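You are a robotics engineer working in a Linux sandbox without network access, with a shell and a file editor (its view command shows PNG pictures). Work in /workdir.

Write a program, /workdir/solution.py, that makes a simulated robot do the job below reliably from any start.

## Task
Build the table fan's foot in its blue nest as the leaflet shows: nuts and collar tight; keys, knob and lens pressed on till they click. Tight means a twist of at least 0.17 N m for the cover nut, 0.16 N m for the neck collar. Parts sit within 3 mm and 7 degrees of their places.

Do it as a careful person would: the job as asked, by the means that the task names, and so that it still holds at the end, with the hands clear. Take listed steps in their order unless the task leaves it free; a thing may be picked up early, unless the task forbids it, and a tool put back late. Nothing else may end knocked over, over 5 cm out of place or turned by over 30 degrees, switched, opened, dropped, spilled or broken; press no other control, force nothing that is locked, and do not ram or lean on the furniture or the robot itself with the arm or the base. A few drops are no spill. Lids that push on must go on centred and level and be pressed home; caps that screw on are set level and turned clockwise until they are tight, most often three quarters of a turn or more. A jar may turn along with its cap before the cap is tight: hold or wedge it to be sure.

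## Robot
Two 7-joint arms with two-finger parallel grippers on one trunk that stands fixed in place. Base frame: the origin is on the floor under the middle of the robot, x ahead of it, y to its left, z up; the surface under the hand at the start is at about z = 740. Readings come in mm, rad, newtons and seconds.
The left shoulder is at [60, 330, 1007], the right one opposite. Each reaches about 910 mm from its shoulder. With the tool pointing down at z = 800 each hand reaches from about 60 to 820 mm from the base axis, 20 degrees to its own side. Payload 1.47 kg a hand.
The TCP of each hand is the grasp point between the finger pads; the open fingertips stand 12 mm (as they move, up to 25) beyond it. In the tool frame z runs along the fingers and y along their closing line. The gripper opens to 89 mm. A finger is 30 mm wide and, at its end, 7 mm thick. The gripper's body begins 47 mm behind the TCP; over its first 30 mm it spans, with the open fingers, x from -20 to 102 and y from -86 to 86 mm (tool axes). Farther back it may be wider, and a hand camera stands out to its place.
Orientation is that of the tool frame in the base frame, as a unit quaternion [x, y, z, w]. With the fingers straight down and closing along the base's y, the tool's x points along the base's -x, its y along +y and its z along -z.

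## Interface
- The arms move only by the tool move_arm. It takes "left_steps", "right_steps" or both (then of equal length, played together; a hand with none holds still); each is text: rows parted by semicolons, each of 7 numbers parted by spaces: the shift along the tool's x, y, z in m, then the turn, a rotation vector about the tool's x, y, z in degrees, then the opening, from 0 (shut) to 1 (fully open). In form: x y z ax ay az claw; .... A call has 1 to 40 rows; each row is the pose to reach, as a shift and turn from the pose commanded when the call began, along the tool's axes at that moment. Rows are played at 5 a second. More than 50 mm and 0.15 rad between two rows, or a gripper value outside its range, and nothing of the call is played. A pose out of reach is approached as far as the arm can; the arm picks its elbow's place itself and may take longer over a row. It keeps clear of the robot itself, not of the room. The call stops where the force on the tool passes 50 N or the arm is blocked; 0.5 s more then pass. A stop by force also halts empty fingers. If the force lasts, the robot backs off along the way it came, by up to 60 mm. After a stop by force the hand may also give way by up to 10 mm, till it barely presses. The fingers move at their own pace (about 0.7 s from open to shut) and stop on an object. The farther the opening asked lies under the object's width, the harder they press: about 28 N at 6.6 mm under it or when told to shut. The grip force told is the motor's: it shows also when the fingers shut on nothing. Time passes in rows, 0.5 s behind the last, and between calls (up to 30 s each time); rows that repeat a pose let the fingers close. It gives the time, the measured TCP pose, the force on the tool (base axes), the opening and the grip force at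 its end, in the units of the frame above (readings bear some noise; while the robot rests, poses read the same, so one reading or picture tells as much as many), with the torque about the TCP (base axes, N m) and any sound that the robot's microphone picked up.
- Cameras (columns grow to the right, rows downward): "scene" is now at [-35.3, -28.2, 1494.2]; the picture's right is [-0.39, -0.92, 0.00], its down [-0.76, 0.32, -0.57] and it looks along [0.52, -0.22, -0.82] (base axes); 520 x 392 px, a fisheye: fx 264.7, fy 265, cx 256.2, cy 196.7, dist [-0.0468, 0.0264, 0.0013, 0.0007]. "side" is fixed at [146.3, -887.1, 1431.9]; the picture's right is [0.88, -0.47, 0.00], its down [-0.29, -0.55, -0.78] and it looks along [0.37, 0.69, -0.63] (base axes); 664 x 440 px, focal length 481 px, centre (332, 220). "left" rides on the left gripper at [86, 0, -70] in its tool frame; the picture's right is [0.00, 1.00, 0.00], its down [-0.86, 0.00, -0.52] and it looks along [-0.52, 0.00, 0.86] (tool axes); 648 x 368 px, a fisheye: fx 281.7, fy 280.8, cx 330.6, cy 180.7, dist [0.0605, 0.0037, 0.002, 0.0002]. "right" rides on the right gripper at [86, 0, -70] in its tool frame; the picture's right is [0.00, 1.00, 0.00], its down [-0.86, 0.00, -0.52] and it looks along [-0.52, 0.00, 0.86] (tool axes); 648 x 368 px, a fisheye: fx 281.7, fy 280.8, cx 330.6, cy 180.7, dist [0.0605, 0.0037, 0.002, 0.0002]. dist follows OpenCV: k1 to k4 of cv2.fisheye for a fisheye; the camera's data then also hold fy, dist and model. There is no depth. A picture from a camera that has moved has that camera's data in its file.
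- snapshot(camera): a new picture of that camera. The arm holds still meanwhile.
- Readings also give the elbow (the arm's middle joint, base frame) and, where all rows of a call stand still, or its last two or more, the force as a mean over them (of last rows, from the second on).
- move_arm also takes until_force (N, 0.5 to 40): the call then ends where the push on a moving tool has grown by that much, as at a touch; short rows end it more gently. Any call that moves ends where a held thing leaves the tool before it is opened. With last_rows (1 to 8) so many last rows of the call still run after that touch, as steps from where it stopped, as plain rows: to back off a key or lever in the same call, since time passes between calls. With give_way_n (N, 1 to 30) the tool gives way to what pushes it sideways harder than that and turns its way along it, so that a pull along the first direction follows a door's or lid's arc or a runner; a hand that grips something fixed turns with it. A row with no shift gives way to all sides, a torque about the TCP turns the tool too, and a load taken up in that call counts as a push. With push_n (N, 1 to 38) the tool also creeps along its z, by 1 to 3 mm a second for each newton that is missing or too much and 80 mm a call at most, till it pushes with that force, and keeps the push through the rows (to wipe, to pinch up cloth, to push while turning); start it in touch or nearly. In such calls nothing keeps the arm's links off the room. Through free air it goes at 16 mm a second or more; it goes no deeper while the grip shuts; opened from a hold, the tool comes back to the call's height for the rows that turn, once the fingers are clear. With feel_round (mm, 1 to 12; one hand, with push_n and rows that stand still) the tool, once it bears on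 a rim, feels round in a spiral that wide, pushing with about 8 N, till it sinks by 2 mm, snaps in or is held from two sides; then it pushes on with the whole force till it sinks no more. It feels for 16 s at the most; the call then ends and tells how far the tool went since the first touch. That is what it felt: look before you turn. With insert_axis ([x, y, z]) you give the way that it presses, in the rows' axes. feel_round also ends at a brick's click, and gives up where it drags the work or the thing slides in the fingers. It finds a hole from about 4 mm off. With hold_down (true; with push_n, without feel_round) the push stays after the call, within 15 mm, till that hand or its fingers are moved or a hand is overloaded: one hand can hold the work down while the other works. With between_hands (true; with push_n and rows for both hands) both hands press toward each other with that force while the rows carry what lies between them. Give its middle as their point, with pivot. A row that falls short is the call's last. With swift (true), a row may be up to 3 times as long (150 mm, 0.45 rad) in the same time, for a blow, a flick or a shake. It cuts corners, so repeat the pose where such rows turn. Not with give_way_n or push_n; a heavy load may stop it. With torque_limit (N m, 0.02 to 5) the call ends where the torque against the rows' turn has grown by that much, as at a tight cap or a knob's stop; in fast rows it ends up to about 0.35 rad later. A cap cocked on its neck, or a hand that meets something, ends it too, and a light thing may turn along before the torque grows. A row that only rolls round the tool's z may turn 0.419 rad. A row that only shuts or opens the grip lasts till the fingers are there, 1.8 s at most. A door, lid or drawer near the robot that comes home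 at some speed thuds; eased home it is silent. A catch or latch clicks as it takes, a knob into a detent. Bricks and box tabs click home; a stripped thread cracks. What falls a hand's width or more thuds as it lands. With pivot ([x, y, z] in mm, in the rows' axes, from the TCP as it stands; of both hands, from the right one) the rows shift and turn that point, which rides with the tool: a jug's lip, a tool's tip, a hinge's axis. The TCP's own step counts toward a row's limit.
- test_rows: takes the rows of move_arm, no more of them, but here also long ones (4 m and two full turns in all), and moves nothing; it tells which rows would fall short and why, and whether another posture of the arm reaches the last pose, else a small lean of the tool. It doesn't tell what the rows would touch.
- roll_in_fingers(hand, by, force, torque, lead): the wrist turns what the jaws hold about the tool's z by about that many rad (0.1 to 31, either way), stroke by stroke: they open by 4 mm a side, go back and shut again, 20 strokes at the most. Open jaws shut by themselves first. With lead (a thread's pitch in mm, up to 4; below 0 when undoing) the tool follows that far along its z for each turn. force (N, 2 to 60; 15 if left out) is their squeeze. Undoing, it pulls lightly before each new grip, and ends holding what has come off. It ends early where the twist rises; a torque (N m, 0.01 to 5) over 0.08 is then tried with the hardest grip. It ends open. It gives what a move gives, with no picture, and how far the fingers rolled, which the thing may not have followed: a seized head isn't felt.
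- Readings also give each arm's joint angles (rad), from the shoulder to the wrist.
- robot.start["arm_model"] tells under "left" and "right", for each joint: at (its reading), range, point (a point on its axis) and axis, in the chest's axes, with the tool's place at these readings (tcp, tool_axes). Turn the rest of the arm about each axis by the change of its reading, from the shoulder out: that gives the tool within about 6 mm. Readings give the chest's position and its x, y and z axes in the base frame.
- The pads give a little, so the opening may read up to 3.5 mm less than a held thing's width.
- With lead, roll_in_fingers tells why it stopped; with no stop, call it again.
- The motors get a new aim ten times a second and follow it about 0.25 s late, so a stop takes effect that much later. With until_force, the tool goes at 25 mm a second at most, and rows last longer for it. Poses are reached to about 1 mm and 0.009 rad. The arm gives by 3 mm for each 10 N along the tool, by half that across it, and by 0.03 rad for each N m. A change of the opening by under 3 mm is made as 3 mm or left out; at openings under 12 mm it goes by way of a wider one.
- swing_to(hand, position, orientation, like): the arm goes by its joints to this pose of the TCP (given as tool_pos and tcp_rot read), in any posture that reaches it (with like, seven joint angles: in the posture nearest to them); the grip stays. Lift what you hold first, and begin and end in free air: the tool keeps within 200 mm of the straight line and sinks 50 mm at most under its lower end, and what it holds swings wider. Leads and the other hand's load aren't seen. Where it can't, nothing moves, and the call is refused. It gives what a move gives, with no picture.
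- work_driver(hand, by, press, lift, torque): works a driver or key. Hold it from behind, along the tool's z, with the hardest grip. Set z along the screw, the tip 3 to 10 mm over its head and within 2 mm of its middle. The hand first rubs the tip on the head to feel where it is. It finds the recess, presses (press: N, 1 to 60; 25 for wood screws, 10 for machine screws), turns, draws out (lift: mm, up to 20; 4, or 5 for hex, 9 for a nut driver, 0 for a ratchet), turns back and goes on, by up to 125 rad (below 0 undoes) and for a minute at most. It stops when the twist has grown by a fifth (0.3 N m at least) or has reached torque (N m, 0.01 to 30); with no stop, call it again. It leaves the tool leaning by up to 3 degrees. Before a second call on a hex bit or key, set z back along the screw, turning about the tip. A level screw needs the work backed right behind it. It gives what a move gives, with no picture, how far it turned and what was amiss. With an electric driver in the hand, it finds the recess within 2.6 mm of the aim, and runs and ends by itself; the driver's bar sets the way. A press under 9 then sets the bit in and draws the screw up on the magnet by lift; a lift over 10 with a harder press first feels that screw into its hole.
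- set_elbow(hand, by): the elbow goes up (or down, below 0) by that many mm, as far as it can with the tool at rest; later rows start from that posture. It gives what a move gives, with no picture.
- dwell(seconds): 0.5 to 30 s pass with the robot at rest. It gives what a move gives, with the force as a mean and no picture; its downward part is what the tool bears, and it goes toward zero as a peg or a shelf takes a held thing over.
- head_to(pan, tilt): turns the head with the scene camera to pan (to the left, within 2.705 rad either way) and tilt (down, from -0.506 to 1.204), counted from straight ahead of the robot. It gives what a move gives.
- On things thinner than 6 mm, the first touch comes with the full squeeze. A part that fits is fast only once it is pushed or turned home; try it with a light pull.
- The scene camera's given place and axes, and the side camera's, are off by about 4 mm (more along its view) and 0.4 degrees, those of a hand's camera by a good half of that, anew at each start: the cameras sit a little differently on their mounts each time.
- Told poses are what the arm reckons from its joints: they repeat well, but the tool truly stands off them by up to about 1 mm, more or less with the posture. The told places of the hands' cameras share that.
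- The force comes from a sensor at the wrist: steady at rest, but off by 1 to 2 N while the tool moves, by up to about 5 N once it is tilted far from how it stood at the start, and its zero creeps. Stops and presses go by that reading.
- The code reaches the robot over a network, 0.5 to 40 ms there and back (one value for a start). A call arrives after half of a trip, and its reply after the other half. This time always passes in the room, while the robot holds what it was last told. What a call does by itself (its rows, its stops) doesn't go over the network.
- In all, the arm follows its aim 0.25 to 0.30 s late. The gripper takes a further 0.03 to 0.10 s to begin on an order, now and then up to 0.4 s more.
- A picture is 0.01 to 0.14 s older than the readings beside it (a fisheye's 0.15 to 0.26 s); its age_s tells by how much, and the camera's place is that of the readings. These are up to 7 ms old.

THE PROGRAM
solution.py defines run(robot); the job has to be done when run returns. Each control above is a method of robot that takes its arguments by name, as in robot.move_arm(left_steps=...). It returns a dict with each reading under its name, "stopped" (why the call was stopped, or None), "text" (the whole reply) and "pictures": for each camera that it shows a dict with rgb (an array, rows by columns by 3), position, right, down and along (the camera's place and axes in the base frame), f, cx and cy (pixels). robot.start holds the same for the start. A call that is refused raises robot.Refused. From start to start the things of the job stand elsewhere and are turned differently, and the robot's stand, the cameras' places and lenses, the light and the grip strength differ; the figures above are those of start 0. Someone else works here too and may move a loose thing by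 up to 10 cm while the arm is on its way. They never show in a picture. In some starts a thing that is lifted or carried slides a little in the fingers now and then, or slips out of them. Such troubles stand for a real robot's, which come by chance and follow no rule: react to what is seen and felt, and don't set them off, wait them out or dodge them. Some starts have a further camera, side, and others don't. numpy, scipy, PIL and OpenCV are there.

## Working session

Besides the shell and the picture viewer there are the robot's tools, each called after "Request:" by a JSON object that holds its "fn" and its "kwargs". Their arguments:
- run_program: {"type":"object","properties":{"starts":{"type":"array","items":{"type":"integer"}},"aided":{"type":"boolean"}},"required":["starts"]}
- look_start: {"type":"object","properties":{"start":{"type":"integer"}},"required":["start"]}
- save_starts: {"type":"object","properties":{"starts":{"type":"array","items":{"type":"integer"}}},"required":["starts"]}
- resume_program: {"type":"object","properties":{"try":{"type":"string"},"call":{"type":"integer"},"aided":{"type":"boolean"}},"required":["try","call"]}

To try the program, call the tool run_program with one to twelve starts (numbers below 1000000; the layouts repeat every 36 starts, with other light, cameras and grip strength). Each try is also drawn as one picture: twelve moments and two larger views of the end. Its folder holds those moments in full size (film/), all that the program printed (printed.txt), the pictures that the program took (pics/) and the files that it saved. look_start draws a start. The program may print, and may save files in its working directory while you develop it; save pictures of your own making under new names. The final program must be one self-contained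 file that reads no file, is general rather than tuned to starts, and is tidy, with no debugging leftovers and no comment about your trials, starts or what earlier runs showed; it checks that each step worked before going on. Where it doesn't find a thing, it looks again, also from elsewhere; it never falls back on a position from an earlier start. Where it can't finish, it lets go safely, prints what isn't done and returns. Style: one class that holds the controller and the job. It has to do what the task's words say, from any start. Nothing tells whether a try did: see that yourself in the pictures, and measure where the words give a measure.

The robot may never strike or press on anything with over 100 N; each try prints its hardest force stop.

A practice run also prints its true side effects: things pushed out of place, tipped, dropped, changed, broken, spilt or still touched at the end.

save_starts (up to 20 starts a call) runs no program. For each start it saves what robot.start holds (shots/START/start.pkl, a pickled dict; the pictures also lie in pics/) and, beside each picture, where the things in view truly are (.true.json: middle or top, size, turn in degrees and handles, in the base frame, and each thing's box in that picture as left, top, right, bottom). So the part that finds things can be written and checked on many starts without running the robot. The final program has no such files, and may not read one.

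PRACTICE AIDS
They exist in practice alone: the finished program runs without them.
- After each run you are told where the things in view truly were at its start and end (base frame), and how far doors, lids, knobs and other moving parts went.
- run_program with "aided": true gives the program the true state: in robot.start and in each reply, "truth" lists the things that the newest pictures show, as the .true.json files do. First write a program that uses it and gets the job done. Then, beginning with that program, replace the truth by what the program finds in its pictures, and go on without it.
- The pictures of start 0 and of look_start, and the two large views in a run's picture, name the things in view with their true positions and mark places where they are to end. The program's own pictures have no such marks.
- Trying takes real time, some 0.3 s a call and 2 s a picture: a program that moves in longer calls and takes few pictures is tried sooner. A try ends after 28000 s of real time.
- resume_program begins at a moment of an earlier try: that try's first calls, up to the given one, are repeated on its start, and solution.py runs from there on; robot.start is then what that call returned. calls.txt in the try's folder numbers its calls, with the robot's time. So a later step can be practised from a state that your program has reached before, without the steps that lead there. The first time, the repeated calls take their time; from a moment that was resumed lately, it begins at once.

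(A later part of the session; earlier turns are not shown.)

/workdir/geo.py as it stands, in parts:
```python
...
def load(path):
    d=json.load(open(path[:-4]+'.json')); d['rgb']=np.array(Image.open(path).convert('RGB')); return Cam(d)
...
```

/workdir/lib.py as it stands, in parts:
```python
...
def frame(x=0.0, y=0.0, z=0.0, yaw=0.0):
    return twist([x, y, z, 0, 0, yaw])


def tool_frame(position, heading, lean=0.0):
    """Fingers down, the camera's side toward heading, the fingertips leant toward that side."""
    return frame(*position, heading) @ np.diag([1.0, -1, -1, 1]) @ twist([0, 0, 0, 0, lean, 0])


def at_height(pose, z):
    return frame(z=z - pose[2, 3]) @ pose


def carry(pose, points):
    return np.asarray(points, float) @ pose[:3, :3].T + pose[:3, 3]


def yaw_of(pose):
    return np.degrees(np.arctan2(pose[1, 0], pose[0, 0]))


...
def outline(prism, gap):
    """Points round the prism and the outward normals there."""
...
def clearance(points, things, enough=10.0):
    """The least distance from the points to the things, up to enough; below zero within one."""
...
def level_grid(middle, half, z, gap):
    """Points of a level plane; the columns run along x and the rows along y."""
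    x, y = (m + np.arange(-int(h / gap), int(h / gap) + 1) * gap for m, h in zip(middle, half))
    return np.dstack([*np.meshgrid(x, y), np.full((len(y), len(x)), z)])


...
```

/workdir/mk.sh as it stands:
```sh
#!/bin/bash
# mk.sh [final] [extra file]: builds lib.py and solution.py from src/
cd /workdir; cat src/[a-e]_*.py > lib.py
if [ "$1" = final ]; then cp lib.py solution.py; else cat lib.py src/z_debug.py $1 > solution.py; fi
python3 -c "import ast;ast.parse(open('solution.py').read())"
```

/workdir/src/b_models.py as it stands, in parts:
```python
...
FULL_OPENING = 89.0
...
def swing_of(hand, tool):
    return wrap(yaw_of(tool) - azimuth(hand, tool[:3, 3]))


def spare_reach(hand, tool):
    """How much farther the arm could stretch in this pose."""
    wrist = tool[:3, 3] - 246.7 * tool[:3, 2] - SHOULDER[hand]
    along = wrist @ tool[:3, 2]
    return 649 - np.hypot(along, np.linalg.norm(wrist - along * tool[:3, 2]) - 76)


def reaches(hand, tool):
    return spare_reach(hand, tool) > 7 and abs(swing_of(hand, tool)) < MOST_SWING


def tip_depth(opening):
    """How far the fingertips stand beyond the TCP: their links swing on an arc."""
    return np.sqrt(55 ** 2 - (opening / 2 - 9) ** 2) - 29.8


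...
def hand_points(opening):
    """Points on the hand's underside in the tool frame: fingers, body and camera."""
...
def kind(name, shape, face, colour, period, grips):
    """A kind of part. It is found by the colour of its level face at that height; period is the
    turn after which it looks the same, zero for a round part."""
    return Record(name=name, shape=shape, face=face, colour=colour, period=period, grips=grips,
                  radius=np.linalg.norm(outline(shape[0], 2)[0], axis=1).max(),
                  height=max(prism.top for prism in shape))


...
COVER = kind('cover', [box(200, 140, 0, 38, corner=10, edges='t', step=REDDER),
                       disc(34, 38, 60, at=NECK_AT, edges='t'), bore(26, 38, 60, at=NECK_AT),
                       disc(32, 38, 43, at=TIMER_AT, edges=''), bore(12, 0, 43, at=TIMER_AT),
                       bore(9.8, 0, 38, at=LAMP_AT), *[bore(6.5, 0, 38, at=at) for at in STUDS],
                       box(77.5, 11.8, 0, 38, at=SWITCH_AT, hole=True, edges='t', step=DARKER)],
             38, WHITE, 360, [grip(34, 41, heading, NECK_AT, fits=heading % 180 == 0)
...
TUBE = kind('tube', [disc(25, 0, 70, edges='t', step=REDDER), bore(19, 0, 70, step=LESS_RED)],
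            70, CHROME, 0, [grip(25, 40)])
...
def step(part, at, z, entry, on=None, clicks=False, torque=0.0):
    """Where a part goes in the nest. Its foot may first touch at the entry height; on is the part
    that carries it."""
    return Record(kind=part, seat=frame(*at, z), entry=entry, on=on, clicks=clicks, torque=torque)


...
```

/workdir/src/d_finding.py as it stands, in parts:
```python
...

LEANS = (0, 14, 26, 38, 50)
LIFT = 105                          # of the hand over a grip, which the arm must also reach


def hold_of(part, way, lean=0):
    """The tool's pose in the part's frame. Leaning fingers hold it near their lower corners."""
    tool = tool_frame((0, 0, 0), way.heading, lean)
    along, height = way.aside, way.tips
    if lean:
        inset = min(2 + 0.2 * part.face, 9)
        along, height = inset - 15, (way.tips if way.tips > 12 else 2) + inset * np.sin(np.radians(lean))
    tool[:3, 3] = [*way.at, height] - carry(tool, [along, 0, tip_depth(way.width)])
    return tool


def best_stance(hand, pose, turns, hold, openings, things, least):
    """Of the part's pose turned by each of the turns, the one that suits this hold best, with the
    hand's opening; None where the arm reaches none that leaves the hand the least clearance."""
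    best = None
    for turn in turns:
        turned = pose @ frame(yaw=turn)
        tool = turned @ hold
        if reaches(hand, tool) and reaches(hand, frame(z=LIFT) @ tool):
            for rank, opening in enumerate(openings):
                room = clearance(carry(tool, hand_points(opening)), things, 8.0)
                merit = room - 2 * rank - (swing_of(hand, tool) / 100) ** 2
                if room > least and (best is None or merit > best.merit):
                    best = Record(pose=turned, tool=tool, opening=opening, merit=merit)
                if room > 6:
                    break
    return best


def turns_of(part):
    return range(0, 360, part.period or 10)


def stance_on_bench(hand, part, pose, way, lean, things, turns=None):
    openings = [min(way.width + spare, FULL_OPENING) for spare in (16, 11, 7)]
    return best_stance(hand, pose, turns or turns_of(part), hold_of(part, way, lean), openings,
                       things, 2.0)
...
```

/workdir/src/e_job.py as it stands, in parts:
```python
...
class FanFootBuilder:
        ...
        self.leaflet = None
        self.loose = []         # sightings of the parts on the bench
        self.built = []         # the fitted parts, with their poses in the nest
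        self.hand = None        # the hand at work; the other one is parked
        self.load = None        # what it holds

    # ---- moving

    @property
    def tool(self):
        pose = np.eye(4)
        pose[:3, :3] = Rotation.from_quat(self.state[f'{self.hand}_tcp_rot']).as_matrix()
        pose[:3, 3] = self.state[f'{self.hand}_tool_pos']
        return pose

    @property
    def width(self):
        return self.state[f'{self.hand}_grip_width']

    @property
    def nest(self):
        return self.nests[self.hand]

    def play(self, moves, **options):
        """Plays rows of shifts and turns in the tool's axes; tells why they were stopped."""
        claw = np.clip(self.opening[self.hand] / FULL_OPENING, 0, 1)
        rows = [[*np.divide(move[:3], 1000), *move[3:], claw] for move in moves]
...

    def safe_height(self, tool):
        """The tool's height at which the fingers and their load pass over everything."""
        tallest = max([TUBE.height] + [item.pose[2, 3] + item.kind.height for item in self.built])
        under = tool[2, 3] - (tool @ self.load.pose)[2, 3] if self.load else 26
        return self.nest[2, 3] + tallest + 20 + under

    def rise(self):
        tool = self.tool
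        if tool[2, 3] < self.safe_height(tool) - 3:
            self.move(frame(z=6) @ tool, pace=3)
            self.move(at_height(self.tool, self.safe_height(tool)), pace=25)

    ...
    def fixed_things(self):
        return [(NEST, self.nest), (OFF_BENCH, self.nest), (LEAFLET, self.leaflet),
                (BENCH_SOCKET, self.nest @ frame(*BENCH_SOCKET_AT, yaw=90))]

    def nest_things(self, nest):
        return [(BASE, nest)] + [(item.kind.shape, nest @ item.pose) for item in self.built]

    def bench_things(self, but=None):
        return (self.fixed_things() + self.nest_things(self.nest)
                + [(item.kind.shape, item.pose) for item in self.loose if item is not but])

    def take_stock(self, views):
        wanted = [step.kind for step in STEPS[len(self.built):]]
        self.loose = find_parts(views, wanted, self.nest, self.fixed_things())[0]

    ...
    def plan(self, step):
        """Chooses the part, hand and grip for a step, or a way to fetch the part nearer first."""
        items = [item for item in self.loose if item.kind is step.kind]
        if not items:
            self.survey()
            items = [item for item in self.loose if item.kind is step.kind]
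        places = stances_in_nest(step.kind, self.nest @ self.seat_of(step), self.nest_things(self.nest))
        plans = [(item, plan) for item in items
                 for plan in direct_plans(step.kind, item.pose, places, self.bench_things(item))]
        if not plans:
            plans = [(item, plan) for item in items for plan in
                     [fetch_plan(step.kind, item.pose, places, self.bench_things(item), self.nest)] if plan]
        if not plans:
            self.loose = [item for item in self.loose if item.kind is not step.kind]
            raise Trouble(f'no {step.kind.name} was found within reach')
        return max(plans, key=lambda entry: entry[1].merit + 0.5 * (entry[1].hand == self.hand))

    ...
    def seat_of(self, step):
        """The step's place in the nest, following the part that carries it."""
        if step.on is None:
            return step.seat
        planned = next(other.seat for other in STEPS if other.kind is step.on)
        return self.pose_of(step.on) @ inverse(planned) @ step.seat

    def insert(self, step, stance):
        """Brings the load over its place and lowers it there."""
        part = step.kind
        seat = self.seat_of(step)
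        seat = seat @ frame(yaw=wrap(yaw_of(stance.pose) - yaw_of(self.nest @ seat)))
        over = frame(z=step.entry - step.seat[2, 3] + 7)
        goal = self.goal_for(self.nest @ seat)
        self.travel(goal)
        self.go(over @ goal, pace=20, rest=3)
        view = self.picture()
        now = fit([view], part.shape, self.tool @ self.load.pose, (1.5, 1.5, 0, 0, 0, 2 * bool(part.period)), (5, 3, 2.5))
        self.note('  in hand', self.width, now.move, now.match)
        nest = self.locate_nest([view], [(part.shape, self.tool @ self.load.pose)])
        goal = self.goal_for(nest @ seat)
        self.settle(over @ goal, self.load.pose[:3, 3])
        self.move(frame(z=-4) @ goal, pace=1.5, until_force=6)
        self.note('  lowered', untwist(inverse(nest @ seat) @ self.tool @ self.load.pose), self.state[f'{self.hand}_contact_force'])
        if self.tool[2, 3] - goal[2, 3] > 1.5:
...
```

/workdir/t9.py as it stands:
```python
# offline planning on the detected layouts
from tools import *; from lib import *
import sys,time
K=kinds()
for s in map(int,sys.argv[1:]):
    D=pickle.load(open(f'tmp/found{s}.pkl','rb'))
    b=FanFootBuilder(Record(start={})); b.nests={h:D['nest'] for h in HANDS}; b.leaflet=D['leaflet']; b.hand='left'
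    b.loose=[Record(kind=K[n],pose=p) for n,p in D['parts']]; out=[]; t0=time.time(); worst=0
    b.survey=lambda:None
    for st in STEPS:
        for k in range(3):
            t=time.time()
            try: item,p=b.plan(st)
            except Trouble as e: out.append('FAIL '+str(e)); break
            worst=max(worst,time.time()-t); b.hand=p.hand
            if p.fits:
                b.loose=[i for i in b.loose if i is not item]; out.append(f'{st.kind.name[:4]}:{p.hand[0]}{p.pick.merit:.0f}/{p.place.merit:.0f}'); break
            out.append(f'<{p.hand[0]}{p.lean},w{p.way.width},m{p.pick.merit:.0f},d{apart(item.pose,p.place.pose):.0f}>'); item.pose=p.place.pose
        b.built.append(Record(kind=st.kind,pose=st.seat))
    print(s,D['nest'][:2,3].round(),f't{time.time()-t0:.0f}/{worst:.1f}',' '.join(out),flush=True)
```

```bash
cd /workdir && python3 - <<'EOF'
p='src/d_finding.py'; s=open(p).read()
old=s[s.index('LEANS = '):]
new='''LEANS = (0, 14, 26, 38, 50)


def hold_of(part, way, lean=0):
    """The tool's pose in the part's frame. Leaning fingers hold it near their lower corners."""
    tool = tool_frame((0, 0, 0), way.heading, lean)
    along, height = way.aside, way.tips
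    if lean:
        inset = min(2 + 0.2 * part.face, 9)
        along = inset - 15
        height = (way.tips if way.tips > 12 else 2) + inset * np.sin(np.radians(lean))
    tool[:3, 3] = [*way.at, height] - carry(tool, [along, 0, tip_depth(way.width)])
    return tool


def best_stance(hand, poses, hold, openings, room, least):
    """Of these poses of a part, the one that suits the hold best, with the hand's opening.

    The arm must reach it and lift the part to the room's ceiling, and the hand must keep the least
    clearance from the room's things. None if no pose will do.
    """
    best = None
    for pose in poses:
        tool = pose @ hold
        if reaches(hand, tool) and reaches(hand, at_height(pose, room.ceiling) @ hold):
            for rank, opening in enumerate(openings):
                free = clearance(carry(tool, hand_points(opening)), room.things, 8.0)
                merit = free - 2 * rank - (swing_of(hand, tool) / 100) ** 2
                if free > least and (best is None or merit > best.merit):
                    best = Record(pose=pose, tool=tool, opening=opening, merit=merit)
                if free > 6:
                    break
    return best


def alike(part, pose):
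    """The poses in which the part looks as in this one."""
    return [pose @ frame(yaw=turn) for turn in range(0, 360, part.period or 10)]


def stance_on_bench(hand, part, poses, way, lean, room):
    openings = [min(way.width + spare, FULL_OPENING) for spare in (16, 11, 7)]
    return best_stance(hand, poses, hold_of(part, way, lean), openings, room, 2.0)


def stances_in_nest(part, seat, room):
    """The hands and grips that can fit the part, each with its best stance."""
    stances = [(hand, way, best_stance(hand, alike(part, seat), hold_of(part, way),
                                       [way.width + 5], room, 0.8))
               for hand in HANDS for way in part.grips if way.fits]
    return [entry for entry in stances if entry[2]]


def direct_plans(part, pose, places, room):
    """The ways to take the part from this pose straight to its place."""
    picks = [stance_on_bench(hand, part, alike(part, pose), way, 0, room) for hand, way, _ in places]
    return [Record(hand=hand, way=way, lean=0, pick=pick, place=place, fits=True,
                   merit=pick.merit + min(place.merit, 3) - 0.1 * part.grips.index(way))
            for (hand, way, place), pick in zip(places, picks) if pick]


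def free_spots(part, pose, room):
    """Poses of the part on clear bench, the nearest to this one first."""
    spots = level_grid(room.nest[:2, 3] + [20, 0], (180, 480), pose[2, 3], 20).reshape(-1, 3)
    rim = outline(part.shape[0], 4)[0]
    rim = np.c_[np.vstack([rim, rim / 2]), np.ones(2 * len(rim))]
    inner, margin = part.shape[0].half.min(), 10.0 if part is COVER else 22.0
    for spot in spots[np.linalg.norm(spots - pose[:3, 3], axis=1).argsort()]:
        if clearance(spot[None] + [0, 0, 1], room.things, 200.0) > inner + margin:
            for turn in sorted(range(-180, 180, 15), key=abs):
                turned = frame(*spot, yaw_of(pose) + turn)
                if clearance(carry(turned, rim), room.things, margin) >= margin:
                    yield turned


def stance_to_set_down(hand, part, pose, way, lean, places, room):
    """A stance that leaves the part near the pose, well within reach of a hand that can fit it."""
    for spot in free_spots(part, pose, room):
        handy = [entry for entry in places if spare_reach(
            entry[0], at_height(spot, room.ceiling) @ hold_of(part, entry[1])) > 22]
        stance = handy and stance_on_bench(hand, part, [spot], way, lean, room)
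        if stance and direct_plans(part, spot, handy, room):
            return stance
    return None


def fetch_plans(part, pose, places, room):
    """A way, if there is one, to bring the part to where it can be fitted from."""
    picks = [(hand, way, lean, stance_on_bench(hand, part, alike(part, pose), way, lean, room))
             for hand in HANDS for way in part.grips if not way.aside for lean in LEANS]
    plans = [Record(hand=hand, way=way, lean=lean, pick=pick, fits=False,
                    merit=pick.merit - lean / 8 - 2 * (not way.fits))
             for hand, way, lean, pick in picks if pick]
    for plan in sorted(plans, key=lambda plan: -plan.merit):
        plan.place = stance_to_set_down(plan.hand, part, plan.pick.pose, plan.way, plan.lean, places, room)
        if plan.place:
            return [plan]
    return []
'''
open(p,'w').write(s.replace(old,new))
p='src/e_job.py'; s=open(p).read()
old=s[s.index('    def safe_height'):s.index('    def rise')]
new='''    @property
    def ceiling(self):
        """The height above which the way is free."""
        tallest = max([TUBE.height + 6] + [item.pose[2, 3] + item.kind.height for item in self.built])
        return self.nest[2, 3] + tallest + 14

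    def safe_height(self, tool):
        """The tool's height at which the fingers and their load pass over everything."""
        return self.ceiling + (tool[2, 3] - (tool @ self.load.pose)[2, 3] if self.load else 26)

'''
s=s.replace(old,new)
old=s[s.index('    def bench_things'):s.index('    def take_stock')]
new='''    def room(self, but=None):
        """What the planning needs to know of the bench."""
        loose = [(item.kind.shape, item.pose) for item in self.loose if item is not but]
        return Record(things=self.fixed_things() + self.nest_things(self.nest) + loose,
                      nest=self.nest, ceiling=self.ceiling)

'''
s=s.replace(old,new)
old=s[s.index('        places = stances_in_nest'):s.index("        if not plans:\n            self.loose")]
new='''        part = step.kind
        places = stances_in_nest(part, self.nest @ self.seat_of(step), self.room())
        for planner in (direct_plans, fetch_plans):
            plans = [(item, plan) for item in items
                     for plan in planner(part, item.pose, places, self.room(item))]
            if plans:
                break
'''
s=s.replace(old,new)
open(p,'w').write(s)
EOF
./mk.sh; (python3 t9.py 1 7 12 14 11 ) & python3 t9.py 35 4 5 6 9 10; wait
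```

```text
1 [585.   0.] t14/5.1 weig:l8/8 <l26,w46,m8,d53> weig:l8/8 capa:l8/3 term:l8/2 lamp:l8/3 swit:l8/3 <l14,w40,m8,d72> time:l8/3 cove:r8/8 <r14,w23,m8,d56> nut:l8/3 <l14,w23,m8,d67> nut:l8/3 red :l8/6 whit:l8/3 yell:r8/4 blue:l8/4 trim:r8/3 lens:r8/3 knob:r8/3 tube:r8/8 <l14,w45,m8,d181> coll:r8/8
35 [635.  -0.] t20/5.5 <l14,w46,m8,d41> weig:l8/8 <l14,w46,m8,d273> weig:r8/8 capa:r8/3 term:l8/2 <l14,w12,m4,d56> lamp:l8/3 <r26,w24,m8,d156> swit:r8/3 time:l8/3 cove:r8/8 nut:l8/3 <l38,w23,m8,d243> nut:r8/3 red :r7/6 whit:l8/3 yell:l8/3 blue:l8/3 trim:r8/3 lens:l7/3 knob:l8/3 tube:r8/8 coll:r8/8
7 [585. -99.] t8/2.1 weig:l8/8 weig:r8/8 capa:l8/3 <r26,w36,m8,d85> term:l8/2 lamp:l8/3 swit:l8/3 time:l8/3 cove:r7/7 nut:r8/3 <l0,w23,m8,d67> nut:r8/3 red :r8/6 whit:r8/2 yell:r3/3 blue:r8/3 trim:r8/3 lens:r8/3 knob:r8/3 tube:r8/8 coll:r8/8
4 [535.  49.] t5/1.4 weig:l8/8 weig:l8/8 capa:l8/3 <l14,w14,m8,d66> term:l7/2 lamp:l8/3 swit:l8/3 time:l8/3 cove:r8/6 nut:l8/3 nut:l8/3 red :l8/6 whit:l8/3 yell:l7/3 blue:l8/3 trim:r8/3 lens:l8/3 <l14,w28,m8,d49> knob:r8/3 tube:r8/8 coll:r8/8
12 [536.  50.] t5/0.8 weig:l8/8 weig:l8/8 capa:l8/3 term:l8/2 lamp:l8/3 <l26,w24,m8,d62> swit:l8/3 time:l7/3 cove:r7/6 nut:l8/3 nut:l8/3 red :r8/6 whit:r8/4 yell:l8/3 blue:r8/4 trim:r8/3 lens:r8/3 knob:r8/3 tube:r8/8 coll:r8/8
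5 [535.  50.] t5/0.6 weig:l8/8 weig:l8/8 capa:l8/3 <r26,w14,m8,d27> term:l6/2 lamp:l8/3 swit:l8/3 time:l8/3 cove:r7/6 nut:r8/3 nut:l8/3 red :l8/6 whit:l8/3 yell:l8/3 blue:l8/3 trim:r8/3 lens:r8/3 knob:r8/3 <r26,w25,m8,d76> tube:r8/8 coll:r8/8
6 [485. -50.] t4/0.6 weig:l8/8 weig:l8/8 capa:r8/3 term:r7/2 lamp:r8/3 swit:l7/3 time:l8/3 cove:r7/7 nut:r8/3 nut:r8/3 red :r8/6 whit:r8/4 yell:r7/4 blue:r7/4 trim:r8/3 lens:r8/3 knob:r8/3 tube:r8/8 coll:r8/8
9 [535.  50.] t4/0.7 weig:l8/8 weig:l8/8 capa:l8/3 term:l7/2 lamp:l8/3 swit:l8/3 time:l8/3 cove:r8/6 nut:l8/3 nut:l8/3 red :l8/6 whit:l8/3 yell:l5/3 blue:r5/4 trim:r8/3 lens:r8/3 knob:r8/3 tube:r8/8 coll:r8/8
10 [535.  50.] t4/0.8 weig:l8/8 weig:l8/8 capa:l8/3 term:l8/2 lamp:l8/3 swit:l7/3 time:l8/3 cove:r8/6 nut:r8/3 nut:r8/3 red :r8/6 whit:r5/2 yell:r7/4 blue:r8/4 trim:r8/3 lens:r8/3 knob:r8/3 tube:r8/8 coll:r8/8
14 [585. 100.] t266/257.1 <l14,w46,m8,d43> weig:l8/8 <l14,w46,m8,d35> weig:l8/8 capa:l8/3 term:l8/2 <l26,w12,m8,d102> lamp:l8/3 swit:l7/3 time:l8/3 <r26,w34,m7,d613> cove:l7/8 nut:l8/3 nut:l8/3 <l0,w19,m7,d16> red :l5/6 whit:l5/3 <l14,w24,m8,d32> yell:l7/3 blue:l8/3 trim:l8/3 lens:l8/3 knob:l8/3 <r26,w25,m8,d128> tube:l8/8 coll:l8/8
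11 [ 535. -100.] t8/4.4 weig:l8/8 weig:r8/8 capa:l8/3 <l26,w36,m8,d35> term:r8/2 lamp:l8/3 swit:l7/3 time:l8/3 cove:r7/7 nut:r8/3 <l0,w23,m8,d186> nut:r8/3 red :r8/6 whit:l8/2 yell:r-1/2 blue:r8/3 trim:r8/3 lens:r8/3 knob:r8/3 tube:r8/8 coll:r8/8
```

Request:
{"fn": "run_program", "kwargs": {"starts": [2,10,12]}}

```text
start 2: the program ran to its end; ended at 1313 s after 627 calls; force stops 0; side effects: none; picture: runs/010_start2/film.png
truly, at the start (base frame, mm): iron weight middle [390.0, 356.0, 750.0], turned 91.0 degrees; iron weight middle [617.0, 187.0, 750.0], turned 177.0 degrees; run capacitor middle [531.0, 427.0, 756.0], turned -162.0 degrees; terminal block middle [352.0, -100.0, 749.0], turned -36.0 degrees; speed switch middle [440.0, 278.0, 764.0], turned -167.0 degrees; clockwork timer middle [687.0, 314.0, 766.0], turned 9.0 degrees; pilot lamp middle [410.0, 197.0, 763.0], turned 90.0 degrees; top cover middle [587.0, -358.0, 770.0], turned 85.0 degrees; trim ring middle [426.0, -442.0, 744.0], turned -62.0 degrees; neck tube middle [425.0, -259.0, 775.0], turned 177.0 degrees; cover nut middle [466.0, 185.0, 746.0], turned -22.0 degrees; cover nut middle [587.0, 496.0, 746.0], turned -45.0 degrees; piano key middle [356.0, -48.0, 747.0], turned 35.0 degrees; piano key middle [559.0, 183.0, 747.0], turned -108.0 degrees; piano key middle [461.0, -304.0, 747.0], turned -98.0 degrees; piano key middle [489.0, 229.0, 747.0], turned -87.0 degrees
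truly, at the end (base frame, mm): iron weight middle [521.0, -69.0, 766.0], turned 60.0 degrees; iron weight middle [521.0, 68.0, 766.0], turned 177.0 degrees; run capacitor middle [523.0, 0.0, 772.0], turned 90.0 degrees; terminal block middle [479.0, 52.0, 765.0], turned 90.0 degrees; speed switch middle [443.0, 34.0, 780.0], turned 90.0 degrees; clockwork timer middle [449.0, -62.0, 782.0], turned -90.0 degrees; pilot lamp middle [481.0, -8.0, 779.0], turned 70.0 degrees; top cover middle [485.0, 0.0, 786.0], turned -90.0 degrees; trim ring middle [449.0, -63.0, 798.0], turned -12.0 degrees; neck tube middle [523.0, 0.0, 829.0], turned -152.0 degrees; cover nut middle [521.0, 68.0, 800.0], turned -43.0 degrees; cover nut middle [521.0, -68.0, 800.0], turned -118.0 degrees; piano key middle [444.0, 67.0, 802.0], turned 90.0 degrees; piano key middle [443.0, 45.0, 802.0], turned 90.0 degrees; piano key middle [443.0, 23.0, 802.0], turned -90.0 degrees; piano key middle [444.0, 2.0, 802.0], turned -90.0 degrees
built 19 real 2108 cpu 29

start 10: the program ran to its end; ended at 338 s after 233 calls; force stops 0; side effects: none; picture: runs/010_start10/film.png
truly, at the start (base frame, mm): iron weight middle [702.0, 324.0, 750.0], turned -110.0 degrees; iron weight middle [635.0, 238.0, 750.0], turned 63.0 degrees; run capacitor middle [423.0, 409.0, 756.0], turned 170.0 degrees; terminal block middle [688.0, 171.0, 749.0], turned 26.0 degrees; speed switch middle [521.0, 259.0, 764.0], turned -96.0 degrees; clockwork timer middle [486.0, 349.0, 766.0], turned 168.0 degrees; pilot lamp middle [415.0, 275.0, 763.0], turned -165.0 degrees; top cover middle [739.0, -305.0, 770.0], turned 26.0 degrees; trim ring middle [534.0, -325.0, 744.0], turned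 163.0 degrees; neck tube middle [714.0, -99.0, 775.0], turned -37.0 degrees; cover nut middle [408.0, -60.0, 746.0], turned 129.0 degrees; cover nut middle [387.0, 53.0, 746.0], turned 28.0 degrees; piano key middle [449.0, -247.0, 747.0], turned -164.0 degrees; piano key middle [403.0, 143.0, 747.0], turned -84.0 degrees; piano key middle [635.0, -166.0, 747.0], turned -162.0 degrees; piano key middle [536.0, -211.0, 747.0], turned -113.0 degrees
truly, at the end (base frame, mm): iron weight middle [571.0, 117.0, 766.0], turned -120.0 degrees; iron weight middle [572.0, -18.0, 766.0], turned 43.0 degrees; run capacitor middle [573.0, 50.0, 772.0], turned 90.0 degrees; terminal block middle [529.0, 102.0, 765.0], turned 90.0 degrees; speed switch middle [521.0, 259.0, 764.0], turned -96.0 degrees; clockwork timer middle [486.0, 349.0, 766.0], turned 168.0 degrees; pilot lamp middle [415.0, 275.0, 763.0], turned -165.0 degrees; top cover middle [739.0, -305.0, 770.0], turned 26.0 degrees; trim ring middle [534.0, -325.0, 744.0], turned 163.0 degrees; neck tube middle [714.0, -99.0, 775.0], turned -37.0 degrees; cover nut middle [408.0, -60.0, 746.0], turned 129.0 degrees; cover nut middle [387.0, 53.0, 746.0], turned 28.0 degrees; piano key middle [449.0, -247.0, 747.0], turned -164.0 degrees; piano key middle [403.0, 143.0, 747.0], turned -84.0 degrees; piano key middle [635.0, -166.0, 747.0], turned -162.0 degrees; piano key middle [536.0, -211.0, 747.0], turned -113.0 degrees
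the lamp is not between the fingers
the lamp is not between the fingers
the lamp is not between the fingers
the lamp is not between the fingers
the lamp is not between the fingers
the lamp is not between the fingers
the lamp is not between the fingers
the lamp is not between the fingers
not done: lamp
built 4 real 319 cpu 22

start 12: the program ran to its end; ended at 1367 s after 629 calls; force stops 0; side effects: none; picture: runs/010_start12/film.png
truly, at the start (base frame, mm): iron weight middle [402.0, 342.0, 750.0], turned -114.0 degrees; iron weight middle [747.0, 361.0, 750.0], turned 11.0 degrees; run capacitor middle [525.0, 325.0, 756.0], turned 135.0 degrees; terminal block middle [408.0, 440.0, 749.0], turned 118.0 degrees; speed switch middle [755.0, 44.0, 764.0], turned -81.0 degrees; clockwork timer middle [728.0, 139.0, 766.0], turned 167.0 degrees; pilot lamp middle [435.0, 283.0, 763.0], turned 72.0 degrees; top cover middle [670.0, -238.0, 770.0], turned -90.0 degrees; trim ring middle [420.0, -331.0, 744.0], turned 93.0 degrees; neck tube middle [554.0, -242.0, 775.0], turned -16.0 degrees; cover nut middle [705.0, 279.0, 746.0], turned 54.0 degrees; cover nut middle [503.0, 479.0, 746.0], turned 151.0 degrees; piano key middle [649.0, -69.0, 747.0], turned 138.0 degrees; piano key middle [505.0, -119.0, 747.0], turned 34.0 degrees; piano key middle [389.0, 66.0, 747.0], turned -41.0 degrees; piano key middle [451.0, -145.0, 747.0], turned -124.0 degrees
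truly, at the end (base frame, mm): iron weight middle [570.0, 118.0, 766.0], turned -123.0 degrees; iron weight middle [570.0, -18.0, 766.0], turned -49.0 degrees; run capacitor middle [573.0, 50.0, 772.0], turned 90.0 degrees; terminal block middle [529.0, 102.0, 765.0], turned 90.0 degrees; speed switch middle [493.0, 84.0, 780.0], turned -90.0 degrees; clockwork timer middle [499.0, -9.0, 786.0], turned -90.0 degrees; pilot lamp middle [531.0, 42.0, 779.0], turned 56.0 degrees; top cover middle [535.0, 51.0, 786.0], turned -90.0 degrees; trim ring middle [499.0, -11.0, 798.0], turned 132.0 degrees; neck tube middle [573.0, 51.0, 829.0], turned 13.0 degrees; cover nut middle [571.0, -18.0, 800.0], turned 38.0 degrees; cover nut middle [571.0, 118.0, 800.0], turned 59.0 degrees; piano key middle [493.0, 117.0, 803.0], turned -90.0 degrees; piano key middle [493.0, 95.0, 803.0], turned 90.0 degrees; piano key middle [493.0, 73.0, 803.0], turned -90.0 degrees; piano key middle [493.0, 51.0, 803.0], turned -90.0 degrees
built 19 real 2191 cpu 31
```

```bash
cd /workdir; cut -c1-330 runs/010_start2/notes.txt | awk 'NR<=12 || /#/' | grep -v "  seen\|  nest" | sed -n 1,75p
```

```text
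  31.6 #19 calibrated [485.2 -0.86 739.6 -0.00 -0.00 -90.1] 0.68 [-0.23 0.92 -2.67 0.35 -0.05 0.39]
  74.0 #46 calibrated [485.1 -0.26 740.0 0.00 0.00 -89.9] 0.72 [-0.44 0.67 1.55 0.11 0.02 0.03]
  86.3 #58 weight left {'width': 46, 'tips': 10, 'heading': 0, 'at': (0, 0), 'aside': 0, 'fits': True} 0 True [617.3 186.9 740.0 0.00 0.00 0.00] 11.00
 109.4 #64   astride [-0.03 -0.91 0.00 0.00 0.00 0.00] 0.67 [-0.10 -0.00 -0.03 0.00 0.00 0.00] 0.72
 111.2 #66   gripped 45.50 [-0.23 0.07 0.00 0.00 0.00 0.00] 0.56 [-1.23 -0.12 -0.89 -0.14 0.33 -0.24]
 118.7 #72   in hand 45.50 [-0.11 -0.96 0.00 0.00 0.00 0.00] 0.47
 131.9 #77   lowered [0.20 0.02 0.28 0.06 0.36 -0.20] [0.00 -0.30 -2.40]
 138.9 #84   inspected [-0.61 -0.87 -1.02 0.00 0.00 0.00] 0.46 221
 138.9 #84 weight left {'width': 46, 'tips': 10, 'heading': 0, 'at': (0, 0), 'aside': 0, 'fits': True} 0 True [390.6 356.6 740.0 0.00 0.00 0.00] 11.00
 146.7 #90   astride [0.02 -0.29 0.00 0.00 0.00 0.00] 0.71 [-0.21 -0.07 -0.32 0.00 0.00 0.00] 0.78
 148.7 #92   gripped 46.00 [-0.39 -0.07 0.00 0.00 0.00 0.00] 0.65 [-0.08 -0.56 -0.19 -0.23 0.00 0.23]
 155.7 #97   in hand 45.30 [1.27 0.22 0.00 0.00 0.00 0.00] 0.29
 162.7 #102   lowered [-0.15 -0.07 46.8 -0.09 -0.07 -0.24] [0.10 -0.20 -3.10]
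 166.9 #103     >> the left tool went since the first touch: [-0.4, 0.4, -45.1]
 166.9 #103     >> stopped in row 2 (left hand): it sank and bears again, or is held from two sides; the commanded pose is now the measured one
 166.9 #103   felt [0.32 -0.41 1.48 -0.46 -0.08 -0.34] [-0.40 -0.10 -1.40]
 173.9 #110   inspected [0.44 0.16 -0.39 0.00 0.00 0.00] 0.40 221
 173.9 #110 capacitor left {'width': 20, 'tips': 11, 'heading': 0, 'at': (0, 0), 'aside': 0, 'fits': True} 0 True [531.0 427.3 740.0 0.00 0.00 17.92] 10.80
 182.8 #116   astride [0.20 0.29 0.00 0.00 0.00 -0.06] 0.58 [0.02 0.22 0.04 0.00 0.00 -0.10] 0.61
 188.0 #121   gripped 20.00 [0.51 -0.03 0.00 0.00 0.00 0.18] 0.50 [0.51 -0.03 0.37 0.15 0.21 0.18]
 195.7 #126   in hand 20.00 [-0.06 0.36 0.00 0.00 0.00 0.02] 0.52
 203.6 #131   lowered [0.03 0.34 -0.11 0.33 -0.11 -0.02] [-0.50 0.10 0.00]
 210.6 #138   inspected [-0.38 0.49 -0.34 0.00 0.00 0.48] 0.38 160
 210.6 #138 terminal block left {'width': 36, 'tips': 10, 'heading': 90, 'at': (0, 0), 'aside': 0, 'fits': True} 0 True [352.8 -101.0 740.0 0.00 0.00 144.7] 9.78
 217.4 #144   astride [0.18 0.50 0.00 0.00 0.00 0.65] 0.62 [0.16 -0.19 -0.80 0.00 0.00 0.34] 0.77
 220.6 #147   gripped 36.10 [0.30 -0.30 0.00 0.00 0.00 -0.02] 0.73 [-0.22 -0.54 -0.20 0.15 0.05 -0.02]
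 228.6 #152   in hand 36.10 [0.21 -0.09 0.00 0.00 0.00 0.34] 0.59
 235.7 #157   lowered [0.18 -0.29 5.91 0.32 0.16 0.34] [-0.60 -0.40 -0.40]
 237.9 #158     >> the left tool went since the first touch: [0.2, 0.2, -6.4]
 237.9 #158     >> stopped in row 2 (left hand): it sank and bears again, or is held from two sides; the commanded pose is now the measured one
 237.9 #158   felt [-0.43 -0.38 -0.68 -0.02 0.16 -0.01] [-0.70 -0.20 -0.10]
 244.8 #165   inspected [0.19 -0.19 -1.06 0.00 0.00 -0.08] 0.69 207
 244.8 #165 lamp left {'width': 12, 'tips': 15, 'heading': 0, 'at': (0, 0), 'aside': 0, 'fits': True} 0 True [411.1 196.1 740.0 0.00 0.00 0.00] 10.92
 253.4 #171   astride [0.62 0.07 0.00 0.00 0.00 0.00] 0.35 [-0.04 0.02 -0.58 0.00 0.00 0.00] 0.50
 257.7 #175   gripped 12.00 [0.02 0.42 0.00 0.00 0.00 0.00] 0.23 [-0.37 0.38 -0.92 -0.09 -0.13 -0.08]
 265.5 #180   in hand 11.50 [-2.16 -0.06 0.00 0.00 0.00 0.00] 0.21
 274.2 #185   lowered [0.18 0.96 -0.55 -0.08 -0.35 -0.15] [-0.30 0.00 0.30]
 281.4 #192   inspected [-0.17 0.04 -0.65 0.00 0.00 0.00] 0.73 206
 281.4 #192 switch left {'width': 24, 'tips': 11, 'heading': 0, 'at': (0, 0), 'aside': 0, 'fits': True} 0 True [440.5 278.0 740.0 0.00 0.00 13.53] 10.88
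 290.8 #198   astride [0.09 -0.13 0.00 0.00 0.00 0.03] 0.82 [-0.01 -0.07 -0.11 0.00 0.00 0.01] 0.88
 297.4 #204   gripped 23.90 [-0.06 -0.07 0.00 0.00 0.00 0.10] 0.82 [-0.23 -0.14 -0.15 0.33 -0.15 0.10]
 305.1 #209   in hand 23.90 [-0.18 0.01 0.00 0.00 0.00 -0.09] 0.86
 313.2 #214   lowered [0.02 0.25 0.06 0.33 -0.14 0.27] [-0.80 0.10 0.50]
 320.1 #221   inspected [-0.12 0.37 -0.83 0.00 0.00 0.09] 0.94 266
 320.1 #221 timer left {'width': 40, 'tips': 11, 'heading': 0, 'at': (0, 0), 'aside': 0, 'fits': True} 0 True [687.4 314.6 740.0 0.00 0.00 8.67] 10.99
 331.5 #228   astride [0.27 -0.16 0.00 0.00 0.00 -0.10] 0.62 [-0.14 -0.08 -0.54 0.00 0.00 -0.01] 0.73
 334.5 #231   gripped 40.00 [-0.09 -0.35 0.00 0.00 0.00 -0.10] 0.59 [-0.38 -0.12 -0.11 -0.21 0.25 -0.10]
 344.8 #237   in hand 40.00 [0.25 0.11 0.00 0.00 0.00 -0.04] 0.64
 352.1 #242   lowered [0.05 -0.01 6.80 -0.24 0.20 -0.05] [-0.50 0.20 -0.50]
 354.8 #243     >> the left tool went since the first touch: [-0.5, 0.5, -6.9]
 354.8 #243     >> stopped in row 2 (left hand): it sank and bears again, or is held from two sides; the commanded pose is now the measured one
 354.8 #243   felt [-0.85 0.39 -1.00 0.08 0.04 -0.05] [-0.30 0.10 0.00]
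 361.8 #250   inspected [0.22 0.57 -0.27 0.00 0.00 0.24] 0.85 308
 361.8 #250 cover right {'width': 34, 'tips': 41, 'heading': 0, 'at': (0, 38), 'aside': 0, 'fits': True} 0 True [586.5 -358.0 740.0 0.00 0.00 85.0] 10.23
 377.1 #258   astride [-0.13 0.21 0.00 0.00 0.00 0.28] 0.66 [0.17 0.27 0.56 0.00 0.00 0.07] 0.79
 378.9 #260   gripped 34.00 [-0.16 0.33 0.00 0.00 0.00 -0.03] 0.82 [-0.23 -0.05 0.42 -0.16 -0.01 -0.03]
 388.3 #265   in hand 34.00 [0.11 -0.09 0.00 0.00 0.00 -0.09] 0.82
 399.1 #270   lowered [-0.56 0.06 0.50 -0.08 -0.09 0.29] [0.60 3.00 0.20]
 406.0 #277   inspected [-0.83 2.40 1.45 0.00 0.00 -0.26] 0.87 1126
 406.0 #277 nut right {'width': 23, 'tips': 3, 'heading': 0, 'at': (0, 0), 'aside': 0, 'fits': True} 0 True [466.4 184.8 740.0 0.00 0.00 0.00] 11.00
 416.3 #283   astride [-0.52 0.34 0.00 0.00 0.00 0.00] 0.75 [0.03 0.16 0.50 0.00 0.00 0.00] 0.77
 418.1 #285   gripped 21.20 [-0.31 -0.21 0.00 0.00 0.00 0.00] 0.65 [0.09 -0.06 0.08 -0.05 -0.10 -0.16]
 423.4 #290   in hand 21.20 [0.31 0.33 0.00 0.00 0.00 0.00] 0.46
 428.1 #293   lowered [0.81 -0.13 9.68 0.11 -0.30 0.18] [-0.10 0.20 0.40]
 436.1 #294     >> the right tool went since the first touch: [2.1, 0.6, -3.4]
 436.1 #294     >> stopped in row 2 (right hand): it sank and bears again, or is held from two sides; the commanded pose is now the measured one
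 436.1 #294   felt [3.29 -1.24 6.09 -0.46 -1.19 0.18] [0.40 0.00 0.90]
 496.1 #295   rolled [3.96 -0.76 2.89 -1.51 1.71 179.9] fingers rolled: 18.85 / strokes: 7
 564.7 #296   rolled [4.03 -1.05 0.88 -0.31 1.84 179.2] fingers rolled: 18.85 / strokes: 7
 583.7 #297   rolled [4.52 -1.36 0.99 -0.98 -0.86 -15.38] fingers rolled: 0.175 / strokes: 2 / stopped: the twist at the wrist rose to the torque asked for
 590.7 #304   inspected [2.08 -1.27 -0.50 0.00 0.00 0.00] 0.32 128
 590.7 #304 nut left {'width': 23, 'tips': 3, 'heading': 0, 'at': (0, 0), 'aside': 0, 'fits': True} 0 True [587.0 496.4 740.0 0.00 0.00 0.00] 11.00
 603.0 #312   astride [-0.44 -0.66 0.00 0.00 0.00 0.00] 0.71 [0.04 -0.28 0.34 0.00 0.00 0.00] 0.72
 606.0 #315   gripped 21.20 [0.66 -0.68 0.00 0.00 0.00 0.00] 0.64 [0.66 -0.53 -0.07 -0.09 0.13 -0.04]
 613.7 #320   in hand 21.20 [-0.86 0.13 0.00 0.00 0.00 0.00] 0.26
```

```bash
cd /workdir && sed "s/{'width': \([0-9]*\).*'aside': \([-0-9.]*\).*}/w\1 a\2/" runs/010_start2/notes.txt | grep -v "  seen\|  nest\|astride" | sed 's/; the commanded pose is now the measured one//' | awk '$1>613' | cut -c1-260; echo; grep "  nest" runs/010_start2/notes.txt | awk 'NR%3==0' | cut -c1-100
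```

```text
 613.7 #320   in hand 21.20 [-0.86 0.13 0.00 0.00 0.00 0.00] 0.26
 617.6 #322   lowered [0.22 0.99 6.70 0.08 0.22 -0.10] [0.10 0.70 0.50]
 626.9 #323     >> the left tool went since the first touch: [-0.4, 0.5, -0.4]
 626.9 #323     >> stopped in row 2 (left hand): it sank and bears again, or is held from two sides
 626.9 #323   felt [0.29 1.10 6.22 -0.07 -1.05 -0.61] [0.60 0.20 0.00]
 687.7 #324   rolled [0.22 2.76 4.18 -2.06 1.08 169.8] fingers rolled: 19.024 / strokes: 7
 756.3 #325   rolled [-0.16 1.91 0.99 -0.91 1.38 179.5] fingers rolled: 18.675 / strokes: 7
 775.1 #326   rolled [1.87 0.86 1.32 -0.79 -0.70 -9.55] fingers rolled: 0.017 / strokes: 2 / stopped: the twist at the wrist rose to the torque asked for
 781.9 #333   inspected [-0.00 2.25 -2.48 0.00 0.00 0.00] 0.26 128
 781.9 #333 red key right w24 a0 0 True [357.6 -49.4 740.0 0.00 0.00 34.8] 10.99
 799.4 #345   gripped 23.90 [-0.34 0.00 0.00 0.00 0.00 -0.64] 0.53 [-0.40 -0.13 0.07 0.14 0.08 -0.64]
 805.5 #350   in hand 23.90 [2.35 0.04 0.00 0.00 0.00 0.85] 0.48
 812.3 #355   lowered [0.26 0.04 6.99 0.11 -0.11 -0.11] [0.30 0.60 0.40]
 817.5 #356     >> the right tool went since the first touch: [2.0, -1.0, -7.9]
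 817.5 #356     >> stopped in row 2 (right hand): it sank and bears again, or is held from two sides
 817.5 #356   felt [-0.01 -2.48 -0.81 0.44 -0.43 -0.11] [0.10 0.80 1.10]
 821.1 #357   pressed [0.83 -3.42 -1.41 0.19 -0.35 -0.03] [-6.00 -7.50 26.00]
 828.6 #365   inspected [0.93 -2.07 -0.38 0.00 0.00 0.35] 0.60 108
 828.6 #365 white key left w24 a-4.5 0 True [558.9 183.3 740.0 0.00 0.00 72.7] 10.02
 851.3 #381   gripped 24.40 [-0.53 0.01 0.00 0.00 0.00 -0.13] 0.48 [-0.77 0.04 0.43 0.11 0.34 -0.13]
 859.9 #386   in hand 24.40 [0.25 0.00 0.00 0.00 0.00 0.73] 0.65
 866.9 #391   lowered [-0.26 0.44 7.95 0.05 0.56 -0.06] [-0.60 -0.10 0.20]
 873.3 #392     >> the left tool went since the first touch: [1.9, 3.0, -7.9]
 873.3 #392     >> stopped in row 2 (left hand): it sank and bears again, or is held from two sides
 873.3 #392   felt [-2.31 2.60 -0.01 -0.28 -0.09 -0.22] [-0.90 -0.20 1.40]
 876.6 #393   pressed [-1.78 3.48 -0.10 -0.28 0.07 -0.06] [-1.00 0.30 1.10]
 883.5 #401   inspected [-0.87 2.62 0.54 0.00 0.00 0.36] 0.70 108
 883.5 #401 yellow key right w24 a4.5 0 True [461.0 -304.5 740.0 0.00 0.00 82.3] 9.33
 904.1 #414   gripped 23.90 [0.15 -0.00 0.00 0.00 0.00 -0.42] 0.64 [0.07 0.36 0.42 0.00 0.00 -0.42]
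 910.4 #419   in hand 23.90 [2.60 -0.00 0.00 0.00 0.00 -0.11] 0.55
 917.5 #424   lowered [-0.22 0.26 7.40 0.08 -0.23 0.33] [0.00 0.70 0.70]
 922.0 #425     >> the right tool went since the first touch: [0.0, 0.0, -7.8]
 922.0 #425     >> stopped in row 2 (right hand): it sank and bears again, or is held from two sides
 922.0 #425   felt [-0.24 -0.96 -0.42 -0.49 0.01 0.09] [0.90 0.30 0.60]
 925.8 #426   pressed [0.01 -1.92 -0.52 -0.41 0.09 0.09] [-0.20 0.10 1.40]
 932.6 #434   inspected [2.17 -2.25 1.28 0.00 0.00 -0.48] 0.68 108
 932.6 #434 blue key right w24 a4.5 0 True [488.9 228.8 740.0 0.00 0.00 92.9] 10.73
 943.3 #443   gripped 23.90 [0.43 0.00 0.00 0.00 0.00 0.01] 0.26 [0.85 0.17 -0.71 -0.24 0.09 0.01]
 949.0 #448   in hand 23.90 [2.13 -0.00 0.00 0.00 0.00 -0.05] 0.60
 955.6 #453   lowered [0.33 -0.23 8.36 0.10 0.19 0.10] [0.30 0.70 0.60]
 957.9 #454     >> the right tool went since the first touch: [0.1, 0.4, -7.5]
 957.9 #454     >> stopped in row 2 (right hand): it sank and bears again, or is held from two sides
 957.9 #454   felt [1.01 -1.32 0.27 -0.23 0.03 -0.14] [0.10 0.40 1.30]
 961.8 #455   pressed [1.80 -2.42 0.27 -0.39 0.03 -0.14] [-0.50 0.00 2.00]
 968.6 #463   inspected [2.14 -2.46 1.81 0.00 0.00 -0.24] 0.68 108
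 968.6 #463 trim ring right w43 a0 0 True [426.0 -441.7 740.0 0.00 0.00 0.00] 10.64
 984.1 #475   gripped 42.80 [-0.17 -0.53 0.00 0.00 0.00 0.00] 0.65 [-0.35 -0.05 0.18 0.09 0.13 0.28]
 990.8 #480   in hand 42.80 [0.20 -0.43 0.00 0.00 0.00 0.00] 0.44
 998.4 #485   lowered [0.14 -0.01 -0.07 0.04 -0.05 -0.35] [0.30 0.60 0.80]
1005.2 #492   inspected [0.41 -0.16 -0.83 0.00 0.00 0.00] 0.49 328
1005.2 #492 lens right w15 a0 0 True [644.5 2.03 740.0 0.00 0.00 0.00] 10.73
1020.9 #505   gripped 14.70 [-0.31 -0.40 0.00 0.00 0.00 0.00] 0.20 [-0.17 -0.37 -0.18 -0.09 0.07 -0.02]
1027.6 #511   in hand 14.70 [-0.12 0.33 0.00 0.00 0.00 0.00] 0.21
1035.6 #516   lowered [0.27 0.20 1.60 -0.01 0.09 0.19] [0.30 0.60 0.90]
1044.7 #517     >> the right tool went since the first touch: [-3.8, -2.6, 0.1]
1044.7 #517     >> stopped in row 2 (right hand): it sank and bears again, or is held from two sides
1044.7 #517   felt [-2.69 -0.14 1.71 -0.21 -1.79 -0.03] [1.00 2.20 0.60]
1048.2 #518   pressed [1.45 -0.33 0.53 -0.49 -2.55 0.08] [-2.50 -0.90 20.00]
1055.8 #526   inspected [0.52 0.18 2.58 0.00 0.00 0.00] 0.52 117
1055.8 #526 knob right w28 a0 0 True [675.7 -87.2 740.0 0.00 0.00 0.00] 9.60
1073.7 #540   gripped 27.60 [0.08 -0.49 0.00 0.00 0.00 0.00] 0.38 [0.23 -0.05 -0.43 -0.11 -0.04 0.13]
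1083.6 #546   in hand 27.60 [-2.35 -0.92 0.00 0.00 0.00 0.00] 0.36
1090.4 #551   lowered [0.47 -0.20 9.22 0.04 0.09 -0.02] [0.00 0.70 0.90]
1095.0 #552     >> the right tool went since the first touch: [1.0, 2.1, -7.8]
1095.0 #552     >> stopped in row 2 (right hand): it sank and bears again, or is held from two sides
1095.0 #552   felt [2.59 1.27 1.52 -0.05 -0.24 -0.13] [-0.20 0.30 2.10]
1098.6 #553     >> heard: snap
1098.6 #553   pressed [4.83 1.23 -1.78 -0.28 -0.65 -0.02] [-7.50 -4.40 23.80]
1106.3 #561   inspected [3.35 -0.11 5.17 0.00 0.00 0.00] 0.29 112
1106.3 #561 tube right w25 a0 0 True [424.9 -259.9 740.0 0.00 0.00 0.00] 11.00
1123.3 #575   gripped 24.40 [0.26 -0.80 0.00 0.00 0.00 0.00] 0.72 [0.66 -0.18 -0.34 0.08 -0.35 -0.10]
1129.1 #580   in hand 24.40 [-0.75 -0.32 0.00 0.00 0.00 0.00] 0.71
1139.0 #585   lowered [0.57 0.14 0.62 0.23 -0.55 -0.25] [1.30 0.70 1.20]
1143.9 #590   inspected [-0.19 -0.08 0.02 0.00 0.00 0.00] 0.49 192
1143.9 #590 collar right w45 a0 0 True [518.2 -171.4 740.0 0.00 0.00 0.00] 10.96
1160.3 #604   gripped 43.90 [-0.13 0.32 0.00 0.00 0.00 0.00] 0.48 [0.01 -0.31 -0.26 0.07 -0.15 -0.13]
1166.2 #609   in hand 43.90 [-1.06 -0.31 0.00 0.00 0.00 0.00] 0.41
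1180.7 #615   lowered [0.21 -0.04 8.61 0.26 -0.23 -0.35] [0.00 0.80 1.00]
1189.6 #616     >> the right tool went since the first touch: [-0.5, -0.6, -0.2]
1189.6 #616     >> stopped in row 2 (right hand): it sank and bears again, or is held from two sides
1189.6 #616   felt [0.21 -0.41 8.43 0.25 -1.93 -0.72] [0.00 1.10 1.30]
1252.3 #617   rolled [-0.01 1.37 6.13 -1.73 0.01 145.9] fingers rolled: 10.437 / strokes: 9
1299.6 #618   rolled [0.29 0.25 3.41 0.55 -1.06 -97.4] fingers rolled: 8.186 / strokes: 5 / stopped: the twist at the wrist rose to the torque asked for
1306.8 #625   inspected [-0.15 -0.93 1.40 0.00 0.00 0.00] 0.17 208

 155.7 #97   nest [-0.00 0.22 0.02 0.04 0.12 -0.12] 0.54 725
 210.6 #138   nest [0.65 0.10 -0.03 0.07 -0.01 0.09] 0.66 1833
 265.5 #180   nest [0.82 -0.11 -0.30 -0.03 0.20 -0.01] 0.57 714
 320.1 #221   nest [0.17 0.25 -0.01 0.12 0.04 0.12] 0.53 1374
 388.3 #265   nest [1.59 0.01 0.11 -0.00 -0.00 0.23] 0.31 7
 590.7 #304   nest [1.40 -2.00 0.36 0.12 -0.17 0.51] 0.86 745
 805.5 #350   nest [1.16 -2.37 0.60 0.05 0.06 0.58] 0.93 176
 883.5 #401   nest [1.02 -2.15 -0.01 0.04 -0.01 0.62] 0.87 456
 949.0 #448   nest [1.08 -2.10 0.44 0.09 0.02 0.48] 0.85 251
1005.2 #492   nest [1.47 -2.15 0.14 0.02 -0.02 0.50] 0.90 368
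1083.6 #546   nest [1.49 -2.41 0.19 0.05 0.02 0.50] 0.91 193
1143.9 #590   nest [1.20 -2.36 0.37 0.19 -0.07 0.59] 0.81 526
```

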